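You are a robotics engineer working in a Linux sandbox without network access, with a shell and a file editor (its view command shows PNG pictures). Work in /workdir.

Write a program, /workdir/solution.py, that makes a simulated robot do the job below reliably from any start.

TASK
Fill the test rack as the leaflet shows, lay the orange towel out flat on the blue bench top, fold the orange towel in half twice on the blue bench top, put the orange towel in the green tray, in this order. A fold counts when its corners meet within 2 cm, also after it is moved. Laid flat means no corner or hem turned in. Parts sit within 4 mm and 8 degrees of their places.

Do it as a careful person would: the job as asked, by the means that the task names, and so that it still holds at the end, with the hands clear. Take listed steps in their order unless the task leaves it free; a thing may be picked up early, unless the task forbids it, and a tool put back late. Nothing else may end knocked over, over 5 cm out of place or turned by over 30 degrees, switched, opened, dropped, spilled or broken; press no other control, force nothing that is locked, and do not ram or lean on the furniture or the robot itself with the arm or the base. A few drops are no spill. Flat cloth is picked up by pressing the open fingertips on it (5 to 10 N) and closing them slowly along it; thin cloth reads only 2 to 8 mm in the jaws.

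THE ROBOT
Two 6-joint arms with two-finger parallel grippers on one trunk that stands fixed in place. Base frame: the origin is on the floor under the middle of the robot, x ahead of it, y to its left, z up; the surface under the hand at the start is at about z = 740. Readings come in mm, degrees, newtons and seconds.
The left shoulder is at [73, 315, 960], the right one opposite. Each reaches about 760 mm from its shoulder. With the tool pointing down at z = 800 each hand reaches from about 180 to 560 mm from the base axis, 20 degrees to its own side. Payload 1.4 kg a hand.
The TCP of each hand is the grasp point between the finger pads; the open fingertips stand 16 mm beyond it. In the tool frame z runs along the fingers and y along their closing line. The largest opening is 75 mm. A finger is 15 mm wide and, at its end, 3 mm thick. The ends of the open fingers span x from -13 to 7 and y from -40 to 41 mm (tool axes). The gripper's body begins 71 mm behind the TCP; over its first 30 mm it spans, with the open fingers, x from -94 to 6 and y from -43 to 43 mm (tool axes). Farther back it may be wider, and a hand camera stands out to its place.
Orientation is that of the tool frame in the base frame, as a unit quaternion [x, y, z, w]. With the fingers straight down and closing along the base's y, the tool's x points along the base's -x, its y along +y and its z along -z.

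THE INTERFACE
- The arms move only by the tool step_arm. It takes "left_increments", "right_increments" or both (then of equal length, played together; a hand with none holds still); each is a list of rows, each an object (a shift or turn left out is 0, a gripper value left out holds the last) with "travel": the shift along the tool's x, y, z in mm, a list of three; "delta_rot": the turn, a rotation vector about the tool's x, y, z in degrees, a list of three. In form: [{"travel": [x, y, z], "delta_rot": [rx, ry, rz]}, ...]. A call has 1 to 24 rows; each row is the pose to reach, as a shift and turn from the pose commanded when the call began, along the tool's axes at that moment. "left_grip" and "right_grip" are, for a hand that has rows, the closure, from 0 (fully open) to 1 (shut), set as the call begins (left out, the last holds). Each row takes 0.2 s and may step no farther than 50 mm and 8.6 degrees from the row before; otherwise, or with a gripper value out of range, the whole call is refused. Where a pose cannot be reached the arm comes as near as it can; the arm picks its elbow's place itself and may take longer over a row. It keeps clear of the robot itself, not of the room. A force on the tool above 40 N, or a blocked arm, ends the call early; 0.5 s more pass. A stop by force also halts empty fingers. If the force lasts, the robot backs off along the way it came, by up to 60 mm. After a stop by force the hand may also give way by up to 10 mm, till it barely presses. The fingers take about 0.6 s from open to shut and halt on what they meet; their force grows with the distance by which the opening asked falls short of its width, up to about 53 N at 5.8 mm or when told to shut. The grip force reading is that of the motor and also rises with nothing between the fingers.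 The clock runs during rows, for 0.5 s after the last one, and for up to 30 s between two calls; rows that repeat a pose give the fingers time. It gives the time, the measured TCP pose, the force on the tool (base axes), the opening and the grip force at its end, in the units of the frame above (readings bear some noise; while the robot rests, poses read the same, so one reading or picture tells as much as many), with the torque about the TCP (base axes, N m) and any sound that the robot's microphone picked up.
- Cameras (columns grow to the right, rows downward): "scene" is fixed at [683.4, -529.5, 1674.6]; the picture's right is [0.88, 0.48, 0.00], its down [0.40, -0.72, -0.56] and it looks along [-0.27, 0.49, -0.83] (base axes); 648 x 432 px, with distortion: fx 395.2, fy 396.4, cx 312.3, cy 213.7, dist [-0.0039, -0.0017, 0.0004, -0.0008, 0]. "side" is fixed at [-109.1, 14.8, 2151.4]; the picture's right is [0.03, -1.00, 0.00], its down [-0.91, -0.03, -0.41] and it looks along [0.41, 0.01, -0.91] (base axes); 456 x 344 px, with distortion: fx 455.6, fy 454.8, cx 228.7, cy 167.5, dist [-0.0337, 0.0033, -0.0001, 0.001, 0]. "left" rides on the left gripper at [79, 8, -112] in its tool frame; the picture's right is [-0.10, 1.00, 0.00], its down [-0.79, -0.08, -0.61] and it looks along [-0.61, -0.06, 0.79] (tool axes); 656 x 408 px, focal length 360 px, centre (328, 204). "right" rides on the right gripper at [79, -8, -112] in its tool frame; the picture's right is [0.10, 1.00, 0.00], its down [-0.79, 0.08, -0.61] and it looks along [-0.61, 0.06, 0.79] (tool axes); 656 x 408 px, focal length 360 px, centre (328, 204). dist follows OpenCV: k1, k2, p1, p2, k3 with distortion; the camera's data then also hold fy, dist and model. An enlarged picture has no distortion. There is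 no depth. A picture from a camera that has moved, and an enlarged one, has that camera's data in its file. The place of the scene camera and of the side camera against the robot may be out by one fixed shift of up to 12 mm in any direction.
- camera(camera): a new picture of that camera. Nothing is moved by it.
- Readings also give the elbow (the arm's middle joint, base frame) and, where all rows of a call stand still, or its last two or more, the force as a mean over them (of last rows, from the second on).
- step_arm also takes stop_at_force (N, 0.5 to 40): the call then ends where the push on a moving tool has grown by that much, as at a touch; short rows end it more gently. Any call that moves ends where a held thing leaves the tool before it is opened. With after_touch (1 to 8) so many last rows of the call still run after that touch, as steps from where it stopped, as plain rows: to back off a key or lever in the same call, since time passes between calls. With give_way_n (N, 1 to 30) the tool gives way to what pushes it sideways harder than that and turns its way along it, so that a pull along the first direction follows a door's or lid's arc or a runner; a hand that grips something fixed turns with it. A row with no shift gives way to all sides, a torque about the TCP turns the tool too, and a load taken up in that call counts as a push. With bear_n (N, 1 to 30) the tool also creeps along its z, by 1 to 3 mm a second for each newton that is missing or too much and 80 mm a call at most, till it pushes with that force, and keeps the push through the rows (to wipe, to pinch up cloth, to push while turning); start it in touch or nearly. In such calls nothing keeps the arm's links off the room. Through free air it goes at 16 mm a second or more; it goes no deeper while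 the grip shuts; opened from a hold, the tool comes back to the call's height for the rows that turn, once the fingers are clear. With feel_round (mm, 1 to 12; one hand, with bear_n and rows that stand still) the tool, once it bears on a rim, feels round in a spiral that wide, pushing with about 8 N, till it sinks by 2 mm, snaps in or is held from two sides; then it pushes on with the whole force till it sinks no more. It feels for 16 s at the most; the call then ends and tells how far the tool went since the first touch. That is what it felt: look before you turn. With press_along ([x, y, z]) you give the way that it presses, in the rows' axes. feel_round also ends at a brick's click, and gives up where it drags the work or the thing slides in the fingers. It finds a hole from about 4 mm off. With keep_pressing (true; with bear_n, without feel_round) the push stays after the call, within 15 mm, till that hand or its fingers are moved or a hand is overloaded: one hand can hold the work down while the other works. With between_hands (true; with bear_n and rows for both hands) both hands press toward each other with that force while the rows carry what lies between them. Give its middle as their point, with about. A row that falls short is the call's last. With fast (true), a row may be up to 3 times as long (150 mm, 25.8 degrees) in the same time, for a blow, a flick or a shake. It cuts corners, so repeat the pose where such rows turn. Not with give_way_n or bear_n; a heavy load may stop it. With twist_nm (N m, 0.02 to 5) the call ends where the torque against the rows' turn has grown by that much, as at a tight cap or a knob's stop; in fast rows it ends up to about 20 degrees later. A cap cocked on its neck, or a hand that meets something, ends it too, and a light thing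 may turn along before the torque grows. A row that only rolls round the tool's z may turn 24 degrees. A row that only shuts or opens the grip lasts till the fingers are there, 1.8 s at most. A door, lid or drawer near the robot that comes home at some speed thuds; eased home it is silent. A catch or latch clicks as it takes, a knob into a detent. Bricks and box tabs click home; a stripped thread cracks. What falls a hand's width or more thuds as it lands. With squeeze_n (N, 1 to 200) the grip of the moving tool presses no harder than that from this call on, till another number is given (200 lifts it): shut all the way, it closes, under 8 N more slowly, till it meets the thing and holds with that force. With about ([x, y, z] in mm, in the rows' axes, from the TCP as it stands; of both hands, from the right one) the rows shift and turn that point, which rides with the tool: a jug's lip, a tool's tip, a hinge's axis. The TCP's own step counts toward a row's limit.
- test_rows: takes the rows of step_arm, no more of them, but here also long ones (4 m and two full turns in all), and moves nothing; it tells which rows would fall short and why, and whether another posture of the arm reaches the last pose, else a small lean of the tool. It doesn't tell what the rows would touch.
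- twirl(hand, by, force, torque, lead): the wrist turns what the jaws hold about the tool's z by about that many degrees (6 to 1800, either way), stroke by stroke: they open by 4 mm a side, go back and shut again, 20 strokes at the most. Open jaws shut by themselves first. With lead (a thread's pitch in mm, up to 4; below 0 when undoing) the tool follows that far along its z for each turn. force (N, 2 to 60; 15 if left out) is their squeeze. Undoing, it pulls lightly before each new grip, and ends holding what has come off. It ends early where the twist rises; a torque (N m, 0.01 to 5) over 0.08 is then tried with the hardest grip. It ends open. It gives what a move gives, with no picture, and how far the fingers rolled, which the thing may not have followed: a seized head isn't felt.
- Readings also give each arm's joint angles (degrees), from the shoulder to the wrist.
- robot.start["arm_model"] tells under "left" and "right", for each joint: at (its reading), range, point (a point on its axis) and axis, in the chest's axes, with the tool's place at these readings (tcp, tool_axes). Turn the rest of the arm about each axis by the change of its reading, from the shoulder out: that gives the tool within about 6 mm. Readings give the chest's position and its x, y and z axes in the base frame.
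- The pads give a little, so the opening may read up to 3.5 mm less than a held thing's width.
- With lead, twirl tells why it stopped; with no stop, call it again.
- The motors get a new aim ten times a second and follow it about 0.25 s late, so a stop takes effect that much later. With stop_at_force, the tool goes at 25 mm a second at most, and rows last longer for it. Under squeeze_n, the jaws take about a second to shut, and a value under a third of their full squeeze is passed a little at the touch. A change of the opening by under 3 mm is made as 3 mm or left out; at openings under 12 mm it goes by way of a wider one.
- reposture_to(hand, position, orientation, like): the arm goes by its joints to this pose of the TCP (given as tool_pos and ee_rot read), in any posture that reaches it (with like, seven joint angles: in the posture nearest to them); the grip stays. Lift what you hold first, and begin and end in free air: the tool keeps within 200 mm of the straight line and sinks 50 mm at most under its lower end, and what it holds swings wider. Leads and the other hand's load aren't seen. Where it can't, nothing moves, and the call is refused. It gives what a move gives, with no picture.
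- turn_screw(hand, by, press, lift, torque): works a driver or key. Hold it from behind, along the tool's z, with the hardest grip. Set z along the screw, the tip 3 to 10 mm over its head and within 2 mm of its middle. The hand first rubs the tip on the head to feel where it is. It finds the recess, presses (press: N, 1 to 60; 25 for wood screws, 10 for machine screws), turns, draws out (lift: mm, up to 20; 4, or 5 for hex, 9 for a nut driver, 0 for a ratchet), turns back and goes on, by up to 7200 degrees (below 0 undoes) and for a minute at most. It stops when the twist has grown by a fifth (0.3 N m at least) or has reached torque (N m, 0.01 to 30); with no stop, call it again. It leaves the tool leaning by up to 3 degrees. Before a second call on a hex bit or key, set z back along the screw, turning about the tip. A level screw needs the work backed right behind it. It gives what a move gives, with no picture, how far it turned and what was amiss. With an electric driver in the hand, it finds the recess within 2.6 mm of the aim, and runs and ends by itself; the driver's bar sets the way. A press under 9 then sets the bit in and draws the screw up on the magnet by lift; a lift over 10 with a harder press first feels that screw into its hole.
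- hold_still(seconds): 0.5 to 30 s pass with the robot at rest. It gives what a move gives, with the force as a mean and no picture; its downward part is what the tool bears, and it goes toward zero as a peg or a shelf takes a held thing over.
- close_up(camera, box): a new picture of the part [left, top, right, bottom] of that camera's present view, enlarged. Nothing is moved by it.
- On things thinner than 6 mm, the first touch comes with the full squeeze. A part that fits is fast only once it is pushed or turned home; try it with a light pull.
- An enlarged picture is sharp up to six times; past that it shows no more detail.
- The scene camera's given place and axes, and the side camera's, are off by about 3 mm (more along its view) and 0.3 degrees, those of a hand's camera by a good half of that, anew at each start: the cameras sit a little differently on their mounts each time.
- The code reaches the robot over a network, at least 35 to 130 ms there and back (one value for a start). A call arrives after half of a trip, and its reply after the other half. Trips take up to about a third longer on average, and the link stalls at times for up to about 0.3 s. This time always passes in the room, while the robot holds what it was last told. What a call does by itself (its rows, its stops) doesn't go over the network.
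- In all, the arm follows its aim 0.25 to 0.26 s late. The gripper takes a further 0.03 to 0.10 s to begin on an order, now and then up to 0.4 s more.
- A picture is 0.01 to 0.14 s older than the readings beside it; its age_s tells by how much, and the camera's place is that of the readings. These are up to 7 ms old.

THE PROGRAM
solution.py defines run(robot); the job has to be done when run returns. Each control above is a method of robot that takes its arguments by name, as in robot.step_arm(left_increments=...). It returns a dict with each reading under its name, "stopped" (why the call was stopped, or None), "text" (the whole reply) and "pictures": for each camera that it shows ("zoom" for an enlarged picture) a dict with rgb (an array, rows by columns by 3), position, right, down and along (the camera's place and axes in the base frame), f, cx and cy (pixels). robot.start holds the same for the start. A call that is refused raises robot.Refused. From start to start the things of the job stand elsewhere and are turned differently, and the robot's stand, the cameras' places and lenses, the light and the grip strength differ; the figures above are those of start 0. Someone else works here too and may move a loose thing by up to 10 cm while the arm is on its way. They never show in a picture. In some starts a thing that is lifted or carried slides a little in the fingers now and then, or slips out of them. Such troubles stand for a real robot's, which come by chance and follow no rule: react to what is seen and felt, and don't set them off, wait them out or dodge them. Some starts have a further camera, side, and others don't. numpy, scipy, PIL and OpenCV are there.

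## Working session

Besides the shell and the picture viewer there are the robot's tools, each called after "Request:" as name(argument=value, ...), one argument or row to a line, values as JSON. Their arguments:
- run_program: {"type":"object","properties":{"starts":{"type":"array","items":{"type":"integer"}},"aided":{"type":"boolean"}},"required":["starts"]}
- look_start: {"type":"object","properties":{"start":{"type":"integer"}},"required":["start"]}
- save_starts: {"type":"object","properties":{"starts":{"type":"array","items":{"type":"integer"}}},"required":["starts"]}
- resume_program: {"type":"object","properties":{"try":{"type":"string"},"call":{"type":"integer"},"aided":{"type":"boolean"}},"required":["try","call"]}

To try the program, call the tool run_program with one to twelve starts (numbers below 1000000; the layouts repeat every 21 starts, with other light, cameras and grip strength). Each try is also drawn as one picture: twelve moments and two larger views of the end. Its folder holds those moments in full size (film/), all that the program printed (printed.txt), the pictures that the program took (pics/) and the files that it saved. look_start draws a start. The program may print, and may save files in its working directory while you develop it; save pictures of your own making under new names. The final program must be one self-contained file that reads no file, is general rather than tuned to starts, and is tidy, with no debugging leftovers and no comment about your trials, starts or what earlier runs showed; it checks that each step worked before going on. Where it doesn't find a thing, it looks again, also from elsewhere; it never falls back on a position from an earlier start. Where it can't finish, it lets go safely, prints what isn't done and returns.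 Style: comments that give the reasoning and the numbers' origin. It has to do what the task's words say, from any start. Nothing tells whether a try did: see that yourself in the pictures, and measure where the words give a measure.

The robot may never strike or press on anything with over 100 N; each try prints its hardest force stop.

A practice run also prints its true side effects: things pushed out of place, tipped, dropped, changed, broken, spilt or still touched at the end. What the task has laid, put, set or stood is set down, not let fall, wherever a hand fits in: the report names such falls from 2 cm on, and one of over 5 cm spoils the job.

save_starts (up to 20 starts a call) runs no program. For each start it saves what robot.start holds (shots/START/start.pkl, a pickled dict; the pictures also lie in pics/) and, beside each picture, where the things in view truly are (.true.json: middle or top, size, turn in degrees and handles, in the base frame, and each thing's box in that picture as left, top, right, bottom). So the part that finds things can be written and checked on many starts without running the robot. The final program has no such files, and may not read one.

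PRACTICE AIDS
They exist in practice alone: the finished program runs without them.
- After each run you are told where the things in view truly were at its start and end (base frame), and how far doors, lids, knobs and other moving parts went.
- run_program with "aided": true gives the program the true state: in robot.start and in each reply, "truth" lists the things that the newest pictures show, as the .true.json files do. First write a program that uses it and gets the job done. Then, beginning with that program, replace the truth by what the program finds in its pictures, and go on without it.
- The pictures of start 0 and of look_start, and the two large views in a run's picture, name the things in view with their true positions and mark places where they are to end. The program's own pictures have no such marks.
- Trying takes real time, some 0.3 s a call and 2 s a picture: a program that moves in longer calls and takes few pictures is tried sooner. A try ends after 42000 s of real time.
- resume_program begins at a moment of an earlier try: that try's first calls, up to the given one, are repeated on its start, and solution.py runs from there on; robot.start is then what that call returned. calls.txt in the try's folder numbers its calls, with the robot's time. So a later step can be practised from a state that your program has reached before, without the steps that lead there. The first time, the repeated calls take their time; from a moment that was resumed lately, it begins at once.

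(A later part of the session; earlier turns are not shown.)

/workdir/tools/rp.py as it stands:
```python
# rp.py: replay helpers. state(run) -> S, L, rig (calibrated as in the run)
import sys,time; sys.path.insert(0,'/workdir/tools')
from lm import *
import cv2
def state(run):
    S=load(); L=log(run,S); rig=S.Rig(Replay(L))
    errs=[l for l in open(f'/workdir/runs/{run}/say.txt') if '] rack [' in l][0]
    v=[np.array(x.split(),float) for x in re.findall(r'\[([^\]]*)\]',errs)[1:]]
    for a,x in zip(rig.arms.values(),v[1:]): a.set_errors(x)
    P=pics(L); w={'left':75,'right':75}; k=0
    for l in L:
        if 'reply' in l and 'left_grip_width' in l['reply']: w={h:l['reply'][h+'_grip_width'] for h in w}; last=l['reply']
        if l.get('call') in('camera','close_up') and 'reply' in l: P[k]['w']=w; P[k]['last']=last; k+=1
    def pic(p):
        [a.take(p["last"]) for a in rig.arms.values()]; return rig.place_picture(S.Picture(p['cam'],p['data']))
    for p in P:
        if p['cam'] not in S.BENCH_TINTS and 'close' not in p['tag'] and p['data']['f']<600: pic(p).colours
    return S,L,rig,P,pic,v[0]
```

```bash
cd /workdir; cat src/70_cloth.py src/80_towel.py
```

```text
# ---------------------------------------------------------- seeing the towel

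TOWEL = np.array([275.0, 395.0])    # its sides and its thickness, measured in pictures
LAYER = 5.0
FINE = 2.0
PLAN = grid((120, 960), (-640, 860), FINE)


def fine_cell_of(points):
    index = np.rint((points - PLAN[0, 0]) / FINE).astype(int)
    return tuple(np.clip(index, 0, np.array(PLAN.shape[:2]) - 1).T)


def rectangle_round(cells):
    """The pose of the smallest rectangle round some cells, with y along the
    longer side and pointing left, and the rectangle's sides."""
    middle, sides, yaw = cv2.minAreaRect(np.float32(cells))
    yaw = wrap(yaw + (90 if sides[0] > sides[1] else 0), 180)
    return (flat(middle), rot_z(yaw)), np.sort(sides) + FINE / 2


def box_corners(pose, sides):
    """Near left, far left, far right and near right."""
    return placed(pose, flat(sides / 2 * [(-1, 1), (1, 1), (1, -1), (-1, -1)], 0))[:, :2]


class Outline:
    """The towel as seen from above: what a picture shows orange and none
    shows bare, on a map at the height z."""

    def __init__(self, bench, z=BENCH_Z + LAYER / 2):
        self.bench, self.z = bench, z
        self.orange, self.bare, self.lines = np.zeros((3,) + PLAN.shape[:2], bool)
        self.on_top = ndimage.binary_erosion(bench.top)[cell_of(PLAN)]
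        self.cells = self.border = np.zeros((0, 2))
        self.sure = np.zeros(0, bool)   # which points of the border have bare ground beside them

    def add(self, picture, in_the_open=False):
        """Take in a picture.  `in_the_open` says that nothing stands between
        its camera and the towel, so that shadows count as bare too."""
        note("outline")  # DEV
        points = flat(PLAN, self.z)
        pixels, seen = picture.project(points), picture.sees(points)
        orange = seen & (sample(picture.colours["orange"], pixels) > 0.5)
        self.orange |= orange
        # A hem that lies on the cloth is 8 to 15 % darker than its surroundings, the weave 3 % at most.
        light = cv2.GaussianBlur(np.log(sample(picture.smooth[..., 0], pixels) + 4), (0, 0), 0.8)
        darker = cv2.morphologyEx(light, cv2.MORPH_BLACKHAT, cv2.getStructuringElement(cv2.MORPH_ELLIPSE, (9, 9)))
        self.lines |= (darker > 0.06) & ndimage.binary_erosion(ndimage.binary_closing(orange, iterations=2), iterations=3)
        bare = ~orange if in_the_open else sample(picture.colours["bench"] + picture.colours["green"], pixels) > 0.5
        self.bare |= seen & bare
        mask = ndimage.binary_closing(self.orange & ~self.bare & self.on_top, iterations=2)
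        mask = ndimage.binary_fill_holes(largest_patch(ndimage.binary_opening(mask)))
        if mask.sum() > 100:
            border = max(cv2.findContours(np.uint8(mask), cv2.RETR_EXTERNAL, cv2.CHAIN_APPROX_NONE)[0], key=len)
            border = tuple(border[:, 0, ::-1].T)
            self.cells, self.border = PLAN[mask], PLAN[border]
            disc = np.float32(norm(grid((-30, 31), (-30, 31), FINE)) <= 30)
            self.covered = cv2.filter2D(np.float32(mask), -1, disc / disc.sum())[border]
            self.sure = ndimage.binary_dilation((self.bare | ~self.on_top) & ~mask, iterations=6)[border]
        return self

    @property
    def share(self):
        """The share of the flat towel's area that it covers."""
        return len(self.cells) * FINE ** 2 / TOWEL.prod()

    def tips(self):
        """The points at which the outline comes to a tip, the sharpest first.
        At a true corner a quarter of the ground within 30 mm is covered."""
        covered = np.where(self.sure, self.covered, 1)
        return [self.border[k] for k in np.argsort(covered) if covered[k] < 0.4
                and k == np.where(norm(self.border - self.border[k]) < 25, covered, 1).argmin()]

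    def tip(self, near):
        """The tip nearest a point, and the direction of its bisector into the towel."""
        tip = min(self.tips(), key=lambda tip: norm(tip - near), default=None)
        if tip is None or norm(tip - near) > 110:
            raise Trouble("the towel's corner is not where it was")
        inward = unit(self.cells[norm(self.cells - tip) < 45].mean(0) - tip)
        close = self.border[norm(self.border - tip) < 10]
        return close[close @ inward < (close @ inward).min() + FINE].mean(0), inward

    def hem_share(self, start, end, slack):
        """On what share of the way from one point to another a hem shows.  It
        may be bowed, and pass the second point by `slack`."""
        edges = self.lines.copy()
        edges[fine_cell_of(self.border)] = True
        edges = ndimage.binary_dilation(edges, iterations=2)
        along, across = np.linspace(0.08, 0.8, 50)[:, None], unit(end - start)[::-1] * [1, -1]
        return max(edges[fine_cell_of(start + along * (end - start + miss * across)
                                      + 4 * along * (1 - along) * bow * across)].mean()
                   for miss in np.arange(-slack, slack + 1, 5) for bow in range(-24, 25, 4))

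    def rectangle(self):
        return rectangle_round(self.border)

    def corners(self):
        """Its near left, far left, far right and near right tip."""
        return np.array([self.tip(corner)[0] for corner in box_corners(*self.rectangle())])


def see_towel(bench, hands, z=BENCH_Z + LAYER / 2):
    """The towel's outline, from the fixed cameras and from as many views of
    these hands as it takes to have seen all of it from near, with bare ground
    all round it, except where the other hand holds it."""
    rig, outline, close = bench.rig, Outline(bench, z), np.zeros(PLAN.shape[:2], bool)
    for camera in rig.fixed:
        outline.add(rig.look(camera))
    used = {hand: np.zeros(len(viewpoints(hand)[0])) for hand in hands}
    searched = flat(CELLS[::12, ::12][bench.top[::12, ::12]])
    for _ in range(5):
        if len(outline.border):
            wanted = ~outline.sure | ~close[fine_cell_of(outline.border)]
            for hand in set(SIDE) - set(hands):
                wanted &= norm(outline.border - rig.arms[hand].goal[0][:2]) > 150
            if wanted.mean() < 0.08:
                break
            points, weights = flat(outline.border[::8]), np.where(wanted[::8], 1, 0.1)
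        else:
            points, weights = searched, np.ones(len(searched))
        scores = {hand: bench.views(hand, points, 560, 45) @ weights / (1 + used[hand]) / (
            1 + norm(viewpoints(hand)[0] - rig.arms[hand].goal[0]) / 2000) for hand in hands}
        for hand in sorted(hands, key=lambda hand: -scores[hand].max()):
            best = bench.go_to_view(hand, scores[hand])
            if best is not None:
                used[hand] += norm(viewpoints(hand)[0] - viewpoints(hand)[0][best]) < 100
                picture = rig.look(hand)
                outline.add(picture)
                close |= picture.sees(flat(PLAN))
                break
    if not len(outline.border):
        raise Trouble("the towel is not to be seen")
    bench.towel[:] = False
    bench.towel[cell_of(outline.cells)] = True
    return outline


def look_over(bench, layers=1):
    """The outline of the towel that lies free; both hands end parked."""
    outline = see_towel(bench, list(SIDE), BENCH_Z + layers * LAYER / 2)
    for hand in SIDE:
        bench.park(hand)
    return outline


def see_tray(bench):
    """Measure where the tray stands.  What shows green both at the height of
    its foot and at that of its rim is its ground plan."""
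    bench.park("left")
    around = box_corners(bench.tray[0], 2 * TRAY_HALF + 50)
    for points in (around, CELLS[::12, ::12][(bench.top & (CELLS[..., 1] < 100))[::12, ::12]]):
        for picture in bench.scan("right", flat(np.repeat(points, 3, axis=0)), 700, 40, 3):
            note("tray")  # DEV
            green = np.all([sample(picture.colours["green"], picture.project(flat(PLAN, z))) > 0.5
                            for z in (BENCH_Z + 1, TRAY_TOP - 1)], axis=0) & picture.sees(flat(PLAN))
            green = largest_patch(ndimage.binary_opening(ndimage.binary_fill_holes(green), iterations=6))
            if green.any():
                pose, sides = rectangle_round(PLAN[green])
                say("tray", pose[0], heading(pose[1][:, 0]), sides)  # DEV
                if (abs(sides - 2 * TRAY_HALF) < 14).all():
                    bench.tray = pose, TRAY_HALF, 10
                    return pose
    raise Trouble("the tray is not to be seen")


# -------------------------------------------------------- handling the towel

PRESS = 7.5         # the middle of the brief's 5 to 10 N
FINGER_END = np.array([2.0, 0, 16])


def touching(spot, axes):
    """The pose at which the fingertips are at a spot."""
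    return spot - axes @ FINGER_END, axes


def fingertips_of(pose):
    return placed(pose, FINGER_END)


def give(hand, pose, force):
    """How far the soft arm must be sent past a contact to press with a force.
    It yields 1 mm for each newton at 325 mm from its shoulder."""
    return force * max(norm(pose[0][:2] - shoulder(hand)[:2]) / 325, 0.9) ** 2


def yaw_of(pose):
    return heading(np.cross(pose[1][:, 1], UP))


def leaning(bench, hand, pose):
    """The pose, leaned along the arm (or, failing that, also turned in line with it)
    by as little as brings it within reach and keeps the hand's body off the leaflet."""
    spot = fingertips_of(pose)
    out, gap = unit(flat(spot - shoulder(hand), 0)), min(12, bench.leaflet_distance(spot) - 15)
    for turned in np.linspace(0, wrap(heading(out) - yaw_of(pose)), 21):
        for lean in sorted(range(-30, 91, 2), key=abs):
            leaned = touching(spot, turn(lean * np.cross(out, UP)) @ rot_z(turned) @ pose[1])
            if (bench.rig.arms[hand].reaches(leaned, 1)
                    and bench.leaflet_distance(placed(leaned, hand_points(0))).min() > gap):
                return leaned
    raise Trouble(f"the {hand} hand can't reach {spot.round()}")


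def carry(bench, *stations, step=40.0, **options):
    """Take one hand, or both in step, through stations: poses by hand."""
    last = {hand: bench.rig.arms[hand].goal for hand in stations[0]}
    paths = {hand: [pose] for hand, pose in last.items()}
    for station in stations:
        count = max(len(line(last[hand], station[hand], step)) for hand in last)
        for hand, path in paths.items():
            path += [leaning(bench, hand, blend(last[hand], station[hand], (k + 1) / count)) for k in range(count)]
        last = station
    bench.rig.play({hand: eased(path)[1:] for hand, path in paths.items()}, **options)


def plan_touch(bench, hand, spot, yaw, opening):
    """The pose with both fingertips on a spot whose yaw is nearest the one
    wanted, and which leans least; None if there is none."""
    arm = bench.rig.arms[hand]
    choices = itertools.product(yaw + np.arange(-180, 180, 10), (0, 8, 16, 24, 32, 40, -10))
    out = heading(spot - shoulder(hand))
    for turned, lean in sorted(choices, key=lambda c: abs(wrap(c[0] - yaw)) + abs(c[1])
                               + 0.05 * abs(wrap(c[0] - out))):
        pose = touching(spot, tool_axes(turned, lean))
        ends = shifted(pose, -give(hand, pose, PRESS) * UP), look_from(pose)
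        if all(arm.reaches(end, 2) for end in ends) and min(
                bench.room(hand, pose, opening), bench.room(hand, ends[1])) > 5:
            return pose
    return None


def look_from(pose):
    """From here the camera sees 50 mm all round the spot, past the open fingers."""
    return shifted(pose, -100 * pose[1][:, 2])


def press(bench, poses, force, **options):
    """Bring the fingertips down on their spots.  Where they meet something
    much sooner or later than expected, the aim is set right."""
    rig, depths = bench.rig, {hand: give(hand, pose, force) for hand, pose in poses.items()}
    carry(bench, {hand: shifted(pose, 20 * UP) for hand, pose in poses.items()},
          {hand: shifted(pose, -depths[hand] * UP) for hand, pose in poses.items()}, step=15, free=False, **options)
    for _ in range(2):
        past = {hand: rig.arms[hand].pose[0][2] - rig.arms[hand].goal[0][2] for hand in poses}
        errors = {hand: past[hand] - np.clip(past[hand], depths[hand], 1.4 * depths[hand]) for hand in poses}
        say("  press", [(hand, round(float(past[hand]), 1), round(depths[hand]), rig.arms[hand].force) for hand in poses])  # DEV
        if all(abs(errors[hand]) < 0.25 * depths[hand] for hand in poses):
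            break
        carry(bench, {hand: shifted(rig.arms[hand].goal, errors[hand] * UP) for hand in poses}, free=False)


def pinch(bench, poses, opening, force=PRESS):
    """Press the fingertips on the towel and close them; returns the hands that caught it."""
    rig = bench.rig
    press(bench, poses, force, **{f"{hand}_grip": 1 - opening / MAX_OPENING for hand in poses})
    rig.grip(poses, 0, 6, squeeze_n=45)
    say("  closed", [(hand, rig.arms[hand].width, rig.reply[hand + "_gripper_force"]) for hand in poses])  # DEV
    missed = [hand for hand in poses if not holds_cloth(rig.arms[hand])]
    if missed:
        rig.grip(missed, opening)
    for _ in range(2):
        with contextlib.suppress(Trouble):      # the robot stops if the cloth slips out
            carry(bench, {hand: shifted(pose, 15 * UP) for hand, pose in poses.items()}, step=15, free=False)
            break
    return [hand for hand in poses if hand not in missed and holds_cloth(rig.arms[hand])]


def holds_cloth(arm):
    return 1.7 < arm.width < 30     # the brief: cloth reads 2 mm or more


def check_pinch(rig, hands):
    for hand in hands:
        if not holds_cloth(rig.arms[hand]):
            raise Trouble(f"the {hand} hand does not hold the towel")


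def pinch_corner(bench, hand, outline, near, turned=0):
    """Pinch the towel's corner that lies near a point.  Closing across the
    bisector folds the tip into the jaws, so that no flap hangs beside them."""
    rig, arm = bench.rig, bench.rig.arms[hand]
    for inset, opening in ((34, 56), (42, 56), (42, 72)):
        for looks in range(4):
            near, inward = outline.tip(near)
            pose = plan_touch(bench, hand, flat(near + inset * inward, BENCH_Z + LAYER), heading(inward) + turned, opening)
            if pose is None:
                raise Trouble(f"the {hand} hand can't get at the towel's corner")
            if looks and norm(look_from(pose)[0] - arm.goal[0]) < 40 and norm(turn_of(pose[1] @ arm.goal[1].T)) < 45:
                break
            bench.travel(hand, look_from(pose), MAX_OPENING)
            outline = Outline(bench).add(rig.look(hand), in_the_open=True)
        note("pinch", hand=hand, tip=near, inward=inward, pose=pose, opening=opening)  # DEV
        own = norm(np.array(tw()["own_corners"])[:, :2] - near)  # DEV
        caught = pinch(bench, {hand: pose}, opening)
        say("pinch", hand, "corner", own.argmin(), round(own.min()), "inset", inset, "open", opening, "in", round(heading(inward)), "yaw", round(yaw_of(pose)), "lean", round(np.degrees(np.arccos(min(1, -pose[1][2, 2])))), "w", arm.width, bool(caught))  # DEV
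        if caught:
            return
    raise Trouble(f"the {hand} hand does not catch the towel's corner")


def tighten(bench, longest):
    """Move the hands apart until the cloth between them holds them back;
    returns the gap between their fingertips."""
    arms = bench.rig.arms
    while True:
        sent, gap = (np.subtract(*(fingertips_of(getattr(arm, name)) for arm in arms.values())) for name in ("goal", "pose"))
        say("  tighten", round(norm(sent)), round(norm(gap)))  # DEV
        if norm(sent) - norm(gap) > 14 or norm(gap) > longest:
            return norm(gap)
        carry(bench, {hand: shifted(arm.goal, 12 * SIDE[hand] * unit(sent)) for hand, arm in arms.items()}, free=False)
        check_pinch(bench.rig, SIDE)


def behind(pose, way, back, height):
    """The pose moved back against the way, with its fingertips at a height."""
    return touching(flat(fingertips_of(pose) - back * way, BENCH_Z + height), pose[1])


def hang(bench, ends, way, length, run, step=40.0):
    """Lift the towel, which reaches `length` below the hands, clear of the
    bench, at the place from where it will be drawn along `way` to the `ends`."""
    start = {hand: behind(pose, way, run, length + 30) for hand, pose in ends.items()}
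    risen = {hand: blend(bench.rig.arms[hand].goal, pose, 0.3) for hand, pose in start.items()}
    carry(bench, {hand: behind(pose, way, 0, length) for hand, pose in risen.items()}, start, step=step, free=False)
    check_pinch(bench.rig, ends)


def tilted(pose, way, angle):
    """The pose with the hand tipped towards the way, about its fingertips."""
    return touching(fingertips_of(pose), turn(angle * np.cross(UP, way)) @ pose[1])


def draw_out(bench, ends, way, length, run, tilt=0.0):
    """Lower the hanging towel and draw it along `way`, so that it trails behind
    the hands.  They sink slowly at first: slack would let the hem turn under.
    Meanwhile they tip over by `tilt`."""
    def station(pose, part):
        low = fingertips_of(pose)[2] - BENCH_Z
        pose = behind(pose, way, (run - 30) * (1 - part), length - (length - low) * part * (0.35 + 0.65 * part))
        return tilted(pose, way, tilt * min(1.25 * part, 1))

    snap("hang")  # DEV
    parts = np.linspace(0, 1, int(np.hypot(run, length) / 22))
    carry(bench, *({hand: station(pose, part) for hand, pose in ends.items()} for part in parts), step=30, free=False)
    check_pinch(bench.rig, ends)
    snap("laid")  # DEV


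def let_go(bench, hands, opening=MAX_OPENING):
    """Open the jaws and draw the fingers back along themselves."""
    rig = bench.rig
    rig.grip(hands, opening, 2, squeeze_n=200)
    back = {hand: shifted(rig.arms[hand].goal, -45 * rig.arms[hand].goal[1][:, 2]) for hand in hands}
    carry(bench, back, {hand: shifted(pose, 50 * UP) for hand, pose in back.items()}, step=25, free=False)


def put_down(bench, place):
    """After trouble: lay down what the hands still hold, about the work place,
    and park them.  Returns the spots at which they were."""
    rig = bench.rig
    for hand, arm in rig.arms.items():
        if arm.astray:
            with contextlib.suppress(Trouble):
                rig.jump(hand, shifted(arm.pose, 10 * UP))
    ends = {}
    for hand, arm in rig.arms.items():
        spot = fingertips_of(arm.goal)
        if holds_cloth(arm) and spot[2] > BENCH_Z + 60:
            ends[hand] = held_at(np.clip(spot, place - [60, 170, 0], place + [80, 250, 0]), 30, yaw_of(arm.goal))
    if ends:
        with contextlib.suppress(Trouble):
            carry(bench, {hand: (at_height(pose[0], rig.arms[hand].goal[0][2]), pose[1]) for hand, pose in ends.items()},
                  ends, step=30, free=False)
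    spots = [fingertips_of(arm.goal) for arm in rig.arms.values()]
    for hand, arm in rig.arms.items():
        with contextlib.suppress(Trouble):
            rig.grip([hand], MAX_OPENING, 2, squeeze_n=200)
            carry(bench, {hand: (at_height(arm.goal[0], max(arm.goal[0][2], BENCH_Z + 130)), arm.goal[1])}, free=False)
    for hand in SIDE:
        with contextlib.suppress(Trouble):
            bench.travel(hand, PARKED[hand])
    return spots


# ---------------------------------------------------------- spreading it out

X, Y = np.eye(3)[:2]
THICK = 6.5     # one layer reads up to 5.5 mm in the jaws, two 7 or more


def work_place(bench):
    """The middle of a free patch of the bench that both hands reach well."""
    reach = np.max([norm(CELLS + TOWEL / 2 * [1, SIDE[hand]] - shoulder(hand)[:2]) for hand in SIDE], 0)
    score = -0.1 * reach - np.maximum(reach - 635, 0)                   # 635 takes 36 degrees of lean
    score[CELLS[..., 0] - TOWEL[0] / 2 < CHEST[1, 0] + 95] = -np.inf    # room for the hands' cameras
    points = flat(CELLS, BENCH_Z + 10)
    # The hands need most room beside the tall things.
    for distance, wanted in ((CELL * ndimage.distance_transform_edt(bench.top), 35), (bench.leaflet_distance(points), 70),
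                             (bench.tray_distance(points), 25), (box_distance(placed(inverse(bench.rack), points), RACK_BOX), 60)):
        gap = ndimage.minimum_filter(distance, np.int32(TOWEL / CELL) + 1)
        score += np.minimum(gap, wanted) + 20 * np.minimum(gap, 10)
    return flat(CELLS.reshape(-1, 2)[score.argmax()])


def held_at(point, height, yaw):
    return touching(flat(point, BENCH_Z + height), tool_axes(yaw))


def abreast(middle, gap, height, yaw):
    """Poses of both hands beside a point; the yaw is that of the right one."""
    return {hand: held_at(middle + side * gap / 2 * Y, height, -side * yaw) for hand, side in SIDE.items()}


def near_any(point, places):
    return any(norm(point - place[:2]) < 75 for place in places)


def take_tip(bench, outline, worn):
    """Pinch a tip of the heap with the left hand, and say whether that worked.
    After a failure other tips come first, and one that is one layer thick."""
    def reached(tip):
        tip, inward = outline.tip(tip)
        return plan_touch(bench, "left", flat(tip + 34 * inward, BENCH_Z + LAYER), heading(inward), 56) is not None

    tips = list(itertools.islice(filter(reached, outline.tips()), 3))
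    for tip in sorted(tips, key=lambda tip: (near_any(tip, worn), tip[0] - tip[1])):
        with contextlib.suppress(Trouble):
            pinch_corner(bench, "left", outline, tip)
            if not worn or bench.rig.arms["left"].width < THICK:
                return True
            let_go(bench, ["left"])
    return False


def take_anywhere(bench, outline, worn):
    """Pinch the heap near one of its ends; returns the hand that holds it."""
    spots = [spot for spot in outline.cells[::40] if norm(outline.border - spot).min() > 22]
    spots.sort(key=lambda spot: 100 * near_any(spot, worn) - norm(spot - outline.cells.mean(0)))
    for hand in SIDE:
        bench.park(OTHER[hand])
        poses = (plan_touch(bench, hand, flat(spot, BENCH_Z + 2 * LAYER), heading(spot - shoulder(hand)[:2]), 66)
                 for spot in spots if norm(spot - shoulder(hand)[:2]) < 600)
        for pose in itertools.islice(filter(None, poses), 0, 12, 4):
            bench.travel(hand, look_from(pose), MAX_OPENING)
            if pinch(bench, {hand: pose}, 66):
                return hand
    raise Trouble("neither hand gets hold of the towel")


def open_up(bench, place, outline, worn):
    """Take hold of the two corners of a long side.

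    Hung by one corner, its lowest point is the opposite one.  Stretched between
    the two, it hangs in two flaps that end in the other corners."""
    left, right = bench.rig.arms.values()
    bench.park("right")
    by_tip = take_tip(bench, outline, worn)
    if not by_tip and take_anywhere(bench, outline, worn) == "right":
        ends = {"right": held_at(place, 40, 30)}
        hang(bench, ends, Y, 300, 110)
        draw_out(bench, ends, Y, 300, 110)
        raise Trouble("the towel lay beyond the left hand's reach")
    length = norm(TOWEL) - 25 if by_tip else TOWEL[1] - 25
    ends = {"left": held_at(place + [-20, length - 110, 0], 25, -30)}
    hang(bench, ends, Y, length, length + 30)
    draw_out(bench, ends, Y, length, length + 30)
    if not by_tip:
        raise Trouble("no corner of the towel lay free")
    outline = see_towel(bench, ["right"])
    distances = norm(outline.border - fingertips_of(left.pose)[:2])
    say("cone", round(distances.max()))  # DEV
    if distances.max() < 300:
        raise Trouble("the towel has not unfolded as it hung")
    pinch_corner(bench, "right", outline, outline.border[distances.argmax()])
    gap = norm(fingertips_of(left.goal) - fingertips_of(right.goal))
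    middle = place + [TOWEL[0] / 2 - 20, 35, 0]
    hang(bench, abreast(middle, max(gap - 20, 260), 25, 60), X, 225, 270)
    gap = tighten(bench, norm(TOWEL) - 45)
    draw_out(bench, abreast(middle, gap, 25, 60), X, 225, 270)
    let_go(bench, ["right"])
    # Only the upper flap's corner will do; the upper flap would hang over the other's hem.
    outline, held = see_towel(bench, ["right"]), fingertips_of(left.pose)[:2]
    tips = [tip for tip in outline.tips() if tip[0] < held[0] - 70 and abs(norm(tip - held) - TOWEL[1] + 45) < 70]
    shares = [outline.hem_share(tip, held, 50) for tip in tips]
    say("tips", [(np.int32(tip).tolist(), round(norm(tip - held)), round(float(outline.hem_share(tip, held, 50)), 2)) for tip in outline.tips()])  # DEV
    if max(shares, default=0) < 0.75:
        raise Trouble("the hem that lies open ends at neither hand")
    pinch_corner(bench, "right", outline, tips[np.argmax(shares)])
    if right.width > THICK:
        raise Trouble("the right hand has caught both flaps")


def open_hem(outline, last_way):
    """The left and right corner of the best long hem that lies open across the
    robot's front, and the way from the towel to it; None if there is none.
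    The hem that was held last still has its pleats, so the other one is better."""
    best = np.inf, None
    for right, left in itertools.permutations(outline.tips()[:6], 2):
        short = TOWEL[1] - norm(left - right)
        if left[1] - right[1] > 250 and -25 < short < 45 and outline.hem_share(left, right, 0) > 0.85:
            way = X * np.sign((left + right)[0] / 2 - outline.cells[:, 0].mean())
            creases = sum((norm(PLAN[outline.lines] - corner) < 70).sum() for corner in (left, right))
            cost = abs(short) + 0.1 * creases + 40 * (way @ last_way > 0)
            say("  hem", left, right, round(short), creases, round(cost))  # DEV
            if cost < best[0]:
                best = cost, ({"left": left, "right": right}, way)
    return best[1]


def take_hem(bench, outline, corners, way):
    for hand in SIDE:
        pinch_corner(bench, hand, outline, corners[hand], 180 * (way[0] > 0))
        if outline.share < 0.7 and bench.rig.arms[hand].width > THICK:
            raise Trouble(f"the {hand} hand has caught more than a corner")


def lay_flat(bench, place, way):
    """Lay the towel by the corners of a long side, which end up ahead on the
    way.  Let go 40 mm up, they open out as they sink; lower, their pleats stay."""
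    middle, length, yaw = place + (TOWEL[0] / 2 - 35) * way, TOWEL[0] - 25, -45 * way[0]
    hang(bench, abreast(middle, TOWEL[1] - 115, 40, yaw), way, length, length + 40)
    gap = tighten(bench, TOWEL[1] - 20)
    say("lay", round(gap))  # DEV
    draw_out(bench, abreast(middle, gap + 4, 40, yaw), way, length, length + 40)
    let_go(bench, list(SIDE), 60)


def lies_flat(outline, lenient):
    """Whether it covers its full area and all four sides have their full
    length, short of what low waves and the rounding of the tips take."""
    with contextlib.suppress(Trouble):
        corners = outline.corners()
        sides = norm(corners - np.roll(corners, -1, axis=0))
        say("sides", round(outline.share, 3), sides)  # DEV
        share, short = (0.945, [25, 40]) if lenient else (0.96, [21, 30])
        return outline.share > share and (sides > np.tile(TOWEL - short, 2)).all()
    return False


def spread_towel(bench, place):
    """Lay the towel out until it lies flat; returns its outline.  A lay that
    nearly worked is repeated by a hem; otherwise it starts again from a corner."""
    outline, way, worn, hems_left, near_misses = look_over(bench), 0 * X, [], 0, 0
    for _ in range(30):
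        if late():  # DEV
            return None  # DEV
        hem = open_hem(outline, way) if hems_left else None
        say("REFINE" if hem else "OPEN", hem[1] if hem else "")  # DEV
        try:
            if hem:
                way, hems_left = hem[1], hems_left - 1
                take_hem(bench, outline, *hem)
            else:
                way, hems_left = 0 * X, 3
                open_up(bench, place, outline, worn)
                way, hems_left = -X, 2
            lay_flat(bench, place, way)
            worn = []
        except Trouble as trouble:
            print(f"Trying again: {trouble}.")
            say("TROUBLE", trouble)  # DEV
            worn = put_down(bench, place)
        outline = look_over(bench)
        report(bench, outline, "flat")  # DEV
        if lies_flat(outline, near_misses >= 4):
            return outline
        near_misses += outline.share > 0.85
        if hem and outline.share < 0.7:
            hems_left = 0
    raise Trouble("the towel does not come to lie flat")
```

```bash
cd /workdir; cat src/00_head.py src/20_motion.py
```

```text
"""Fill the test rack, spread the towel, fold it twice and put it in the tray.

Lengths are in mm, angles in degrees, forces in N.  A pose is (position,
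rotation matrix) in the base frame.
"""
import contextlib
import copy
import functools
import itertools

import cv2
import numpy as np
from scipy import ndimage
from scipy.optimize import least_squares
from scipy.spatial.transform import Rotation

BENCH_Z = 740.0                     # height of the bench top, from the brief
SIDE = {"left": 1, "right": -1}
OTHER = {"left": "right", "right": "left"}
UP = np.array([0.0, 0.0, 1.0])
DOWN = np.diag([-1.0, 1.0, -1.0])   # fingers down, camera on the robot's side


class Trouble(Exception):
    """A step did not work; the text says what was seen or felt."""


# ---------------------------------------------------------------- geometry

def rot_x(angle):
    c, s = np.cos(np.radians(angle)), np.sin(np.radians(angle))
    return np.array([[1, 0, 0], [0, c, -s], [0, s, c]])


def rot_y(angle):
    c, s = np.cos(np.radians(angle)), np.sin(np.radians(angle))
    return np.array([[c, 0, s], [0, 1, 0], [-s, 0, c]])


def rot_z(angle):
    c, s = np.cos(np.radians(angle)), np.sin(np.radians(angle))
    return np.array([[c, -s, 0], [s, c, 0], [0, 0, 1]])


def turn(vector):
    """The matrix of a rotation vector."""
    return cv2.Rodrigues(np.radians(np.asarray(vector, float)))[0]


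def turn_of(matrix):
    """The rotation vector of a matrix."""
    return Rotation.from_matrix(matrix).as_rotvec(degrees=True)


def norm(vectors):
    return np.linalg.norm(vectors, axis=-1)


def unit(vectors):
    vectors = np.asarray(vectors, float)
    return vectors / np.maximum(norm(vectors), 1e-9)[..., None]


def heading(vector):
    return np.degrees(np.arctan2(vector[1], vector[0]))


def wrap(angle, period=360.0):
    return (angle + period / 2) % period - period / 2


def at_height(point, z):
    return np.array([point[0], point[1], z], float)


def flat(points, z=BENCH_Z):
    """Points of a level plane from their x and y."""
    points = np.asarray(points, float)[..., :2]
    return np.concatenate([points, np.full(points.shape[:-1] + (1,), z)], -1)


def placed(pose, points):
    """Points given in the frame of a pose, in the base frame."""
    return pose[0] + np.asarray(points, float) @ pose[1].T


def compose(outer, inner):
    return placed(outer, inner[0]), outer[1] @ inner[1]


def inverse(pose):
    return -pose[1].T @ pose[0], pose[1].T


def nudged(pose, change):
    """A pose shifted by change[:3] and turned about its origin by change[3:]."""
    return pose[0] + change[:3], turn(change[3:]) @ pose[1]


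def shifted(pose, shift):
    return pose[0] + shift, pose[1]


def blend(first, second, part):
    return (first[0] + part * (second[0] - first[0]),
            turn(part * turn_of(second[1] @ first[1].T)) @ first[1])


def tool_axes(yaw, lean=0.0):
    """Tool axes with a level closing line; the camera looks towards `yaw`,
    and the fingers lean that way by `lean`."""
    return rot_z(yaw) @ rot_y(-lean) @ DOWN


# -------------------------------------------------------------- kinematics
# Link lengths and joint ranges are those of robot.start["arm_model"].  The six
# angles are counted alike for both arms: swing, shoulder, elbow, wrist pitch,
# wrist side tilt, roll.

UPPER_ARM = 264.0
FOREARM = np.array([245.0, 0.0, 60.0])
WRIST = 74.0
HAND = np.array([44.0, 0.0, 166.3])     # wrist centre to TCP, tool axes
# The ranges, less a margin for the joints' offsets and lag; the elbow also
# keeps off its stretched position at 14 degrees, where it is hard to control.
JOINT_LOW = np.array([-130, -70, 34, -83, -75, -112.0])
JOINT_HIGH = np.array([130, 112, 168, 83, 75, 112.0])


def shoulder(hand):
    return np.array([60.0, 300.0 * SIDE[hand], 960.0])


def chain(hand, q):
    """Shoulder, elbow, wrist pitch axis and wrist centre, and the tool's axes."""
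    axes = rot_z(q[0])
    points = [shoulder(hand) + 20 * axes[:, 0]]
    for angle, link in ((q[1], UPPER_ARM * UP), (q[2] - 90, FOREARM), (q[3] - 90, -WRIST * UP)):
        axes = axes @ rot_y(angle)
        points.append(points[-1] + axes @ link)
    return points, axes @ rot_x(q[4]) @ rot_z(q[5]) @ DOWN


def forward(hand, q):
    points, axes = chain(hand, q)
    return points[-1] + axes @ HAND, axes


def joints_for(hand, pose):
    """Joint angles for a pose, elbow up; a pose too far away gives a
    stretched elbow, which within_range refuses."""
    wrist = pose[0] - pose[1] @ HAND - shoulder(hand)
    swing = heading(wrist)
    m = rot_z(-swing) @ pose[1] @ DOWN
    pitch = np.degrees(np.arctan2(m[0, 2], m[2, 2]))
    tilt = np.degrees(np.arcsin(np.clip(-m[1, 2], -1, 1)))
    roll = np.degrees(np.arctan2(m[1, 0], m[1, 1]))
    out, _, up = [norm(wrist[:2]) - 20, 0, wrist[2]] + WRIST * rot_y(pitch)[:, 2]
    fore = norm(FOREARM)
    cosine = (out ** 2 + up ** 2 - UPPER_ARM ** 2 - fore ** 2) / (2 * UPPER_ARM * fore)
    bend = np.arccos(np.clip(cosine, -1, 1))
    lift = np.degrees(np.arctan2(out, up)
                      - np.arctan2(fore * np.sin(bend), UPPER_ARM + fore * np.cos(bend)))
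    elbow = np.degrees(bend + np.arctan2(FOREARM[2], FOREARM[0]))
    return np.array([swing, lift, elbow, pitch + 180 - lift - elbow, tilt, roll])


def within_range(q, margin=0.0):
    return bool(np.all(q > JOINT_LOW + margin) and np.all(q < JOINT_HIGH - margin))


# ------------------------------------------------------------------ motion

MAX_OPENING = 75.0
ROW_TRAVEL, ROW_TURN = 48.0, 8.3    # just inside the limits of a row
# Friction keeps each joint behind its command by about this much (command
# minus reading); the figures are brought up to date after each free move.
FRICTION_LAG = np.array([0.4, 1.1, 0.7, 0.55, 0.6, 0.7])
# The expected size of an arm's errors: an offset for each joint (the brief's
# 2 to 6 degrees lie in the wrist), the shift and the turn of its camera on the
# mount, and the shift of the TCP in a middle posture ("some millimetres").
ARM_ERRORS = np.array([0.5, 0.7, 0.7, 3, 2.5, 3] + [1.5, 1.2, 2.5] + [0.2] * 3 + [4] * 3)
MIDDLE_POSTURE = np.array([0, 20, 100, 60, 0, 0.0])


def line(start, end, step=40.0):
    """Poses along a straight line, at most `step` apart."""
    count = int(max(norm(end[0] - start[0]) / step,
                    norm(turn_of(end[1] @ start[1].T)) / (step / 6), 1) + 0.999)
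    return [blend(start, end, (k + 1) / count) for k in range(count)]


def swing(hand, start, end):
    """Poses between two others by way of the joints, which keeps them within
    reach; the height changes evenly."""
    first, last = joints_for(hand, start), joints_for(hand, end)
    count = int(max(norm(end[0] - start[0]) / 40, abs(last - first).max() / 7, 1) + 0.999)
    poses = []
    for part in np.arange(1, count + 1) / count:
        point, axes = forward(hand, first + part * (last - first))
        poses.append((at_height(point, start[0][2] + part * (end[0][2] - start[0][2])), axes))
    return poses


def eased(path):
    """The path with its last step slowed.  A sudden stop throws the soft
    joints on by a few millimetres, and friction holds them there."""
    return path[:-1] + [blend(path[-2], path[-1], part) for part in (0.5, 0.8, 0.95, 1, 1)]


class Arm:
    """What an arm was told, what it reads, and how far its readings are out.

    `aim` is the pose last commanded, in the robot's own terms.  `goal` and
    `pose` are where the hand should be and is, in the room.
    """

    def __init__(self, hand, start):
        self.hand = hand
        self.set_errors(np.zeros(len(ARM_ERRORS)))
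        self.lag = np.array([-FRICTION_LAG, 0 * FRICTION_LAG, FRICTION_LAG])
        self.way = np.zeros(6, int)     # how each joint last turned: -1, 0 or 1
        self.held = None                # an item, with its pose in the tool frame
        self.astray = False             # whether the robot has changed the aim by itself
        self.take(start)
        self.target = self.read
        self.aim = forward(hand, self.read)
        self.view = Picture(hand, start["pictures"][hand])      # stands for any whole picture
        self.mount = compose(inverse(self.aim), self.view.read_pose)
        hide_hand(self.view, self)

    def take(self, reply):
        axes = Rotation.from_quat(reply[f"{self.hand}_ee_rot"]).as_matrix()
        self.read = joints_for(self.hand, (np.array(reply[f"{self.hand}_tool_pos"]), axes))
        self.width = reply[f"{self.hand}_grip_width"]
        self.force = np.array(reply[f"{self.hand}_ft_force"])

    def set_errors(self, errors):
        self.errors = errors
        self.shift = (errors[12:] + forward(self.hand, MIDDLE_POSTURE)[0]
                      - forward(self.hand, MIDDLE_POSTURE + errors[:6])[0])

    def true_pose(self, read):
        return shifted(forward(self.hand, read + self.errors[:6]), self.shift)

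    def reading_for(self, pose):
        return joints_for(self.hand, shifted(pose, -self.shift)) - self.errors[:6]

    def reading_at(self, picture):
        return joints_for(self.hand, compose(picture.read_pose, inverse(self.mount)))

    @property
    def true_mount(self):
        return nudged(self.mount, self.errors[6:12])

    @property
    def pose(self):
        return self.true_pose(self.read)

    @property
    def goal(self):
        return self.true_pose(self.target)

    def reaches(self, pose, margin=0.0):
        return within_range(self.reading_for(pose), margin)

    def lead(self, target):
        """The aim that brings the joints to `target`: each is led by its lag."""
        moving = abs(target - self.target) > 0.03
        self.way = np.where(moving, np.sign(target - self.target), self.way).astype(int)
        self.target = target
        return forward(self.hand, target + self.lag[self.way + 1, range(6)])

    def rebase(self):
        """Count the next move from where the joints are, not where they should be."""
        self.target, self.way = self.read, 0 * self.way

    def learn_lag(self, before):
        """A joint that has just turned freely shows its lag in that direction."""
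        lag = joints_for(self.hand, self.aim) - self.read
        for joint in np.nonzero((self.read - before) * self.way > 0.25)[0]:
            if abs(lag[joint]) < 2 * FRICTION_LAG[joint] + 0.3:
                known = self.lag[self.way[joint] + 1]
                known[joint] += 0.35 * (lag[joint] - known[joint])


class Rig:
    """The robot's controls in terms of true poses."""

    def __init__(self, robot):
        self.robot = robot
        self.arms = {hand: Arm(hand, robot.start) for hand in SIDE}
        self.fixed = {name: Picture(name, data) for name, data in robot.start["pictures"].items()
                      if name not in SIDE}
        self.fixed_errors = {name: np.zeros(6) for name in self.fixed}
        self.reply = robot.start

    def order(self, control, **arguments):
        try:
            self.reply = control(**arguments)
        except self.robot.Refused as refusal:
            raise Trouble(f"a move was refused: {refusal}") from refusal
        for arm in self.arms.values():
            arm.take(self.reply)

    def jump(self, hand, pose):
        """Go to a pose by the joints.  This also makes the aim known again
        after a call that has changed it by itself."""
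        arm = self.arms[hand]
        arm.rebase()
        aim = arm.lead(arm.reading_for(pose))
        q, side = joints_for(hand, aim).tolist(), SIDE[hand]
        self.order(self.robot.reposture_to, hand=hand, position=aim[0].tolist(),
                   orientation=Rotation.from_matrix(aim[1]).as_quat().tolist(),
                   like=[-side * q[0], q[1], 0, q[2], q[3], 90 + side * q[4], side * q[5]])
        arm.aim, arm.astray = aim, False

    def play(self, paths, free=True, **options):
        """Take the hands along their lists of poses, all in the same time.
        `free` says that they touch nothing on the way."""
        count = max(len(path) for path in paths.values())
        arms = [self.arms[hand] for hand in paths]
        rows = [[arm.aim for arm in arms]]
        for k in range(count):
            aims = [arm.lead(arm.reading_for(path[min(k, len(path) - 1)]))
                    for arm, path in zip(arms, paths.values())]
            pairs = list(zip(rows[-1], aims))
            parts = int(max(max(norm(b[0] - a[0]) / ROW_TRAVEL,
                                norm(turn_of(b[1] @ a[1].T)) / ROW_TURN) for a, b in pairs)) + 1
            rows += [[blend(a, b, (n + 1) / parts) for a, b in pairs] for n in range(parts)]
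        before = [arm.read for arm in arms]
        for first in range(1, len(rows), 24):
            self.send(arms, rows[first:first + 24], options)
        if free:
            for arm, read in zip(arms, before):
                arm.learn_lag(read)

    def send(self, arms, rows, options):
        increments = {}
        for arm, aims in zip(arms, zip(*rows)):
            steps = [compose(inverse(arm.aim), aim) for aim in aims]
            increments[f"{arm.hand}_increments"] = [
                {"travel": shift.tolist(), "delta_rot": turn_of(axes).tolist()} for shift, axes in steps]
            arm.aim = aims[-1]
        self.order(self.robot.step_arm, **increments, **options)
        if self.reply["stopped"] or "out of reach" in self.reply["text"]:
            for arm in arms:
                arm.astray = True
            # A row that falls only a little short does no harm.
            if self.reply["stopped"] or any(abs(joints_for(arm.hand, arm.aim) - arm.read).max() > 8 for arm in arms):
                for arm in arms:
                    arm.target, arm.aim = arm.read, forward(arm.hand, arm.read)
                raise Trouble(f"a move ended early: {self.reply['stopped'] or 'out of reach'}")

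    def move(self, hand, *poses, step=40.0, **options):
        """Go through the poses along straight lines."""
        path = [self.arms[hand].goal]
        for pose in poses:
            path += line(path[-1], pose, step)
        self.play({hand: eased(path)[1:]}, **options)

    def grip(self, hands, opening, rows=1, **options):
        grips = {f"{hand}_grip": 1 - opening / MAX_OPENING for hand in hands}
        self.play({hand: [self.arms[hand].goal] * rows for hand in hands}, False, **grips, **options)

    def place_picture(self, picture):
        if picture.camera in SIDE:
            arm = self.arms[picture.camera]
            picture.pose = compose(arm.true_pose(arm.reading_at(picture)), arm.true_mount)
            if not picture.hidden.any():
                hide_hand(picture, arm)
        else:
            picture.pose = nudged(picture.read_pose, self.fixed_errors[picture.camera])
        return picture

    def look(self, camera, points=None):
        """A new picture with its camera's true pose, enlarged to the given
        points if they fill only a part of it."""
        if points is not None:
            if camera in SIDE:
                arm = self.arms[camera]
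                whole, arm.view.pose = arm.view, compose(arm.pose, arm.true_mount)
            else:
                whole = self.place_picture(self.fixed[camera])
            pixels = whole.project(points)
            size = np.maximum(np.ptp(pixels, axis=0), whole.size / 6)
            size = whole.size * min((size / whole.size).max(), 1)
            corner = np.clip((pixels.min(0) + pixels.max(0) - size) / 2, 0, whole.size - size)
            if size[0] < 0.9 * whole.size[0]:
                reply = self.robot.close_up(camera=camera, box=[int(v) for v in (*corner, *(corner + size))])
                return self.place_picture(Picture(camera, reply["pictures"]["zoom"]))
        return self.place_picture(Picture(camera, self.robot.camera(camera=camera)["pictures"][camera]))


# --------------------------------------------------------------- clearance

# The robot's own parts, as far as test_rows keeps the hands off them.
CHEST = np.array([[-75, -445, 815], [160, 445, 860]])   # the plate that carries the arms
SHOULDER_RADIUS, SHOULDER_TOP = 70.0, 1040.0


def finger_points(opening, side):
    """Points all over a finger, in the tool frame.  It is a wedge that grows
    from the tip, as given in the brief, to the gripper's body."""
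    return np.array([(x, side * (opening / 2 + thick * (3 + 26 * part)), 16 - 87 * part)
                     for part in np.linspace(0, 1, 9)
                     for x in np.linspace(-13 - 81 * part, 7, 3 + int(8 * part))
                     for thick in (0, 1)])


@functools.cache
def hand_points(opening):
    """Points all over a hand: the fingers, the body, the camera on its stalk."""
    body = [(x, y, z) for x in (-94, -60, -25, 6) for y in (-43, 0, 43) for z in (-71, -120, -170)]
    camera = [(x, y, z) for x in (35, 62, 96) for y in (-24, 24) for z in (-95, -130)]
    return np.concatenate([finger_points(opening, -1), finger_points(opening, 1), body, camera])


def hide_hand(picture, arm):
    """Mark where a hand's camera sees its own fingers and their rail."""
    rail = [(x, y, z) for x in (-94, 10) for y in (-62, 62) for z in (-58, -110)]
    for points in (finger_points(arm.width, -1), finger_points(arm.width, 1), rail):
        picture.hide(points, 0.9, arm.true_mount)


def box_distance(points, box):
    return norm(np.maximum(np.maximum(box[0] - points, points - box[1]), 0))


def column_distance(points, radius, top, square=False):
    """Distance to an upright column whose axis passes through the origin."""
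    beside = np.maximum(abs(points[:, :2]) - radius, 0) if square else points[:, :2]
    beside = np.maximum(norm(beside) - (0 if square else radius), 0)
    return np.hypot(beside, np.maximum(points[:, 2] - top, 0))


def body_distance(hand, points):
    return np.minimum(box_distance(points, CHEST), column_distance(
        points - flat(shoulder(hand), 0), SHOULDER_RADIUS, SHOULDER_TOP))


def arm_balls(hand, pose):
    """Middles and radii of balls that cover an arm and its hand."""
    joints = np.array(chain(hand, joints_for(hand, pose))[0])
    links = np.concatenate([np.linspace(a, b, count) for a, b, count in zip(joints, joints[1:], (4, 6, 3))])
    hand = np.array([(0, 0, 0, 20), (-20, 0, -40, 42), (-25, 0, -95, 55), (-62, 0, -95, 55), (79, 0, -112, 28)])
    return np.concatenate([links, placed(pose, hand[:, :3])]), np.append(np.full(len(links), 48), hand[:, 3])


def arms_apart(poses):
    """The gap between the arms when the hands have these poses."""
    (left, left_radii), (right, right_radii) = (arm_balls(hand, poses[hand]) for hand in SIDE)
    return (norm(left[:, None] - right) - left_radii[:, None] - right_radii).min()
```

```bash
cd /workdir; cat tools/f1.py; cat tools/e2.py; ls runs | tail -30
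```

```text
# f1.py run: one line per OPEN / REFINE cycle: pinches and the outcome
import sys,re,glob
for d in sorted(glob.glob(f'/workdir/runs/{sys.argv[1]}_start*')):
    out=[]
    for l in open(d+'/say.txt'):
        m=re.match(r'\[(\d+) (\d+)s\] +(.*)',l)
        if not m: continue
        n,t,x=m.groups(); w=x.split()
        if w[0] in('OPEN','REFINE','FETCH'): out.append(f'\n  {n} '+' '.join(w[:2]).replace('[',''))
        elif w[0]=='RELEASE': out.append('rel'+w[1])
        elif w[0]=='pinch': out.append(f"{w[1][0].upper()}c{w[3]}@{w[4]}w{w[-2]}{'' if w[-1]=='True' else 'X'}")
        elif w[0]=='snap' and w[1]=='laid': out.append('~'+re.search(r'\]\] ([\d.]+)',x).group(1))
        elif w[0]=='TROUBLE': out.append('T:'+' '.join(w[1:])[-22:])
        elif w[0]=='RECT' and w[1]=='flat': out.append('=> '+x[x.find('true')+5:])
    print(d[-8:],*out)
# e2.py run starts tagregex lo cols w [hi]: crops round the towel with the true corners
import sys; sys.path.insert(0,'/workdir/tools')
from rp import *
ims=[];lab=[]
for s in sys.argv[2].split(','):
    s,*r=s.split(':'); lo,hi=(list(map(int,r))+[10**6])[:2] if r else (0,10**6)
    run=sys.argv[1]+'_start'+s; S,L,rig,P,pic,_=state(run)
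    for p in P:
        if not(lo<=p['n']<=hi and re.search(sys.argv[3],p['tag']+':'+p['cam'])): continue
        t=[t for t in p['truth'] or [] if t['name']=='orange towel']; q=pic(p)
        m=S.largest_patch(q.colours['orange']>0); ys,xs=np.nonzero(m)
        if not len(ys): continue
        c=np.array([xs.min()+xs.max(),ys.min()+ys.max()])/2; h=max(np.ptp(xs),np.ptp(ys))*.6+8; k=200/h
        im=cv2.warpAffine(q.rgb[:,:,::-1],np.array([[k,0,200-k*c[0]],[0,k,200-k*c[1]]]),(400,400),flags=cv2.INTER_CUBIC)
        for i,x in enumerate(q.project(np.array(t[0]['own_corners'])) if t else []):
            xy=tuple(np.int32((x-c)*k+200).tolist()); cv2.circle(im,xy,2,(255,0,255),-1); cv2.putText(im,str(i),xy,0,.5,(255,255,255))
        ims.append(im); lab.append(f"{s} {p['n']} {p['tag']}")
mont(ims,'v/p.png',int(sys.argv[4]),int(sys.argv[5]),lab)
015_start70
015_start73
015_start74
015_start76
015_start77
015_start80
016_start100
016_start104
016_start84
016_start85
016_start86
016_start87
016_start89
016_start90
016_start92
016_start93
016_start96
016_start97
017_start105
017_start106
017_start107
017_start108
017_start109
017_start110
017_start112
017_start115
017_start118
017_start119
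017_start121
017_start124
```

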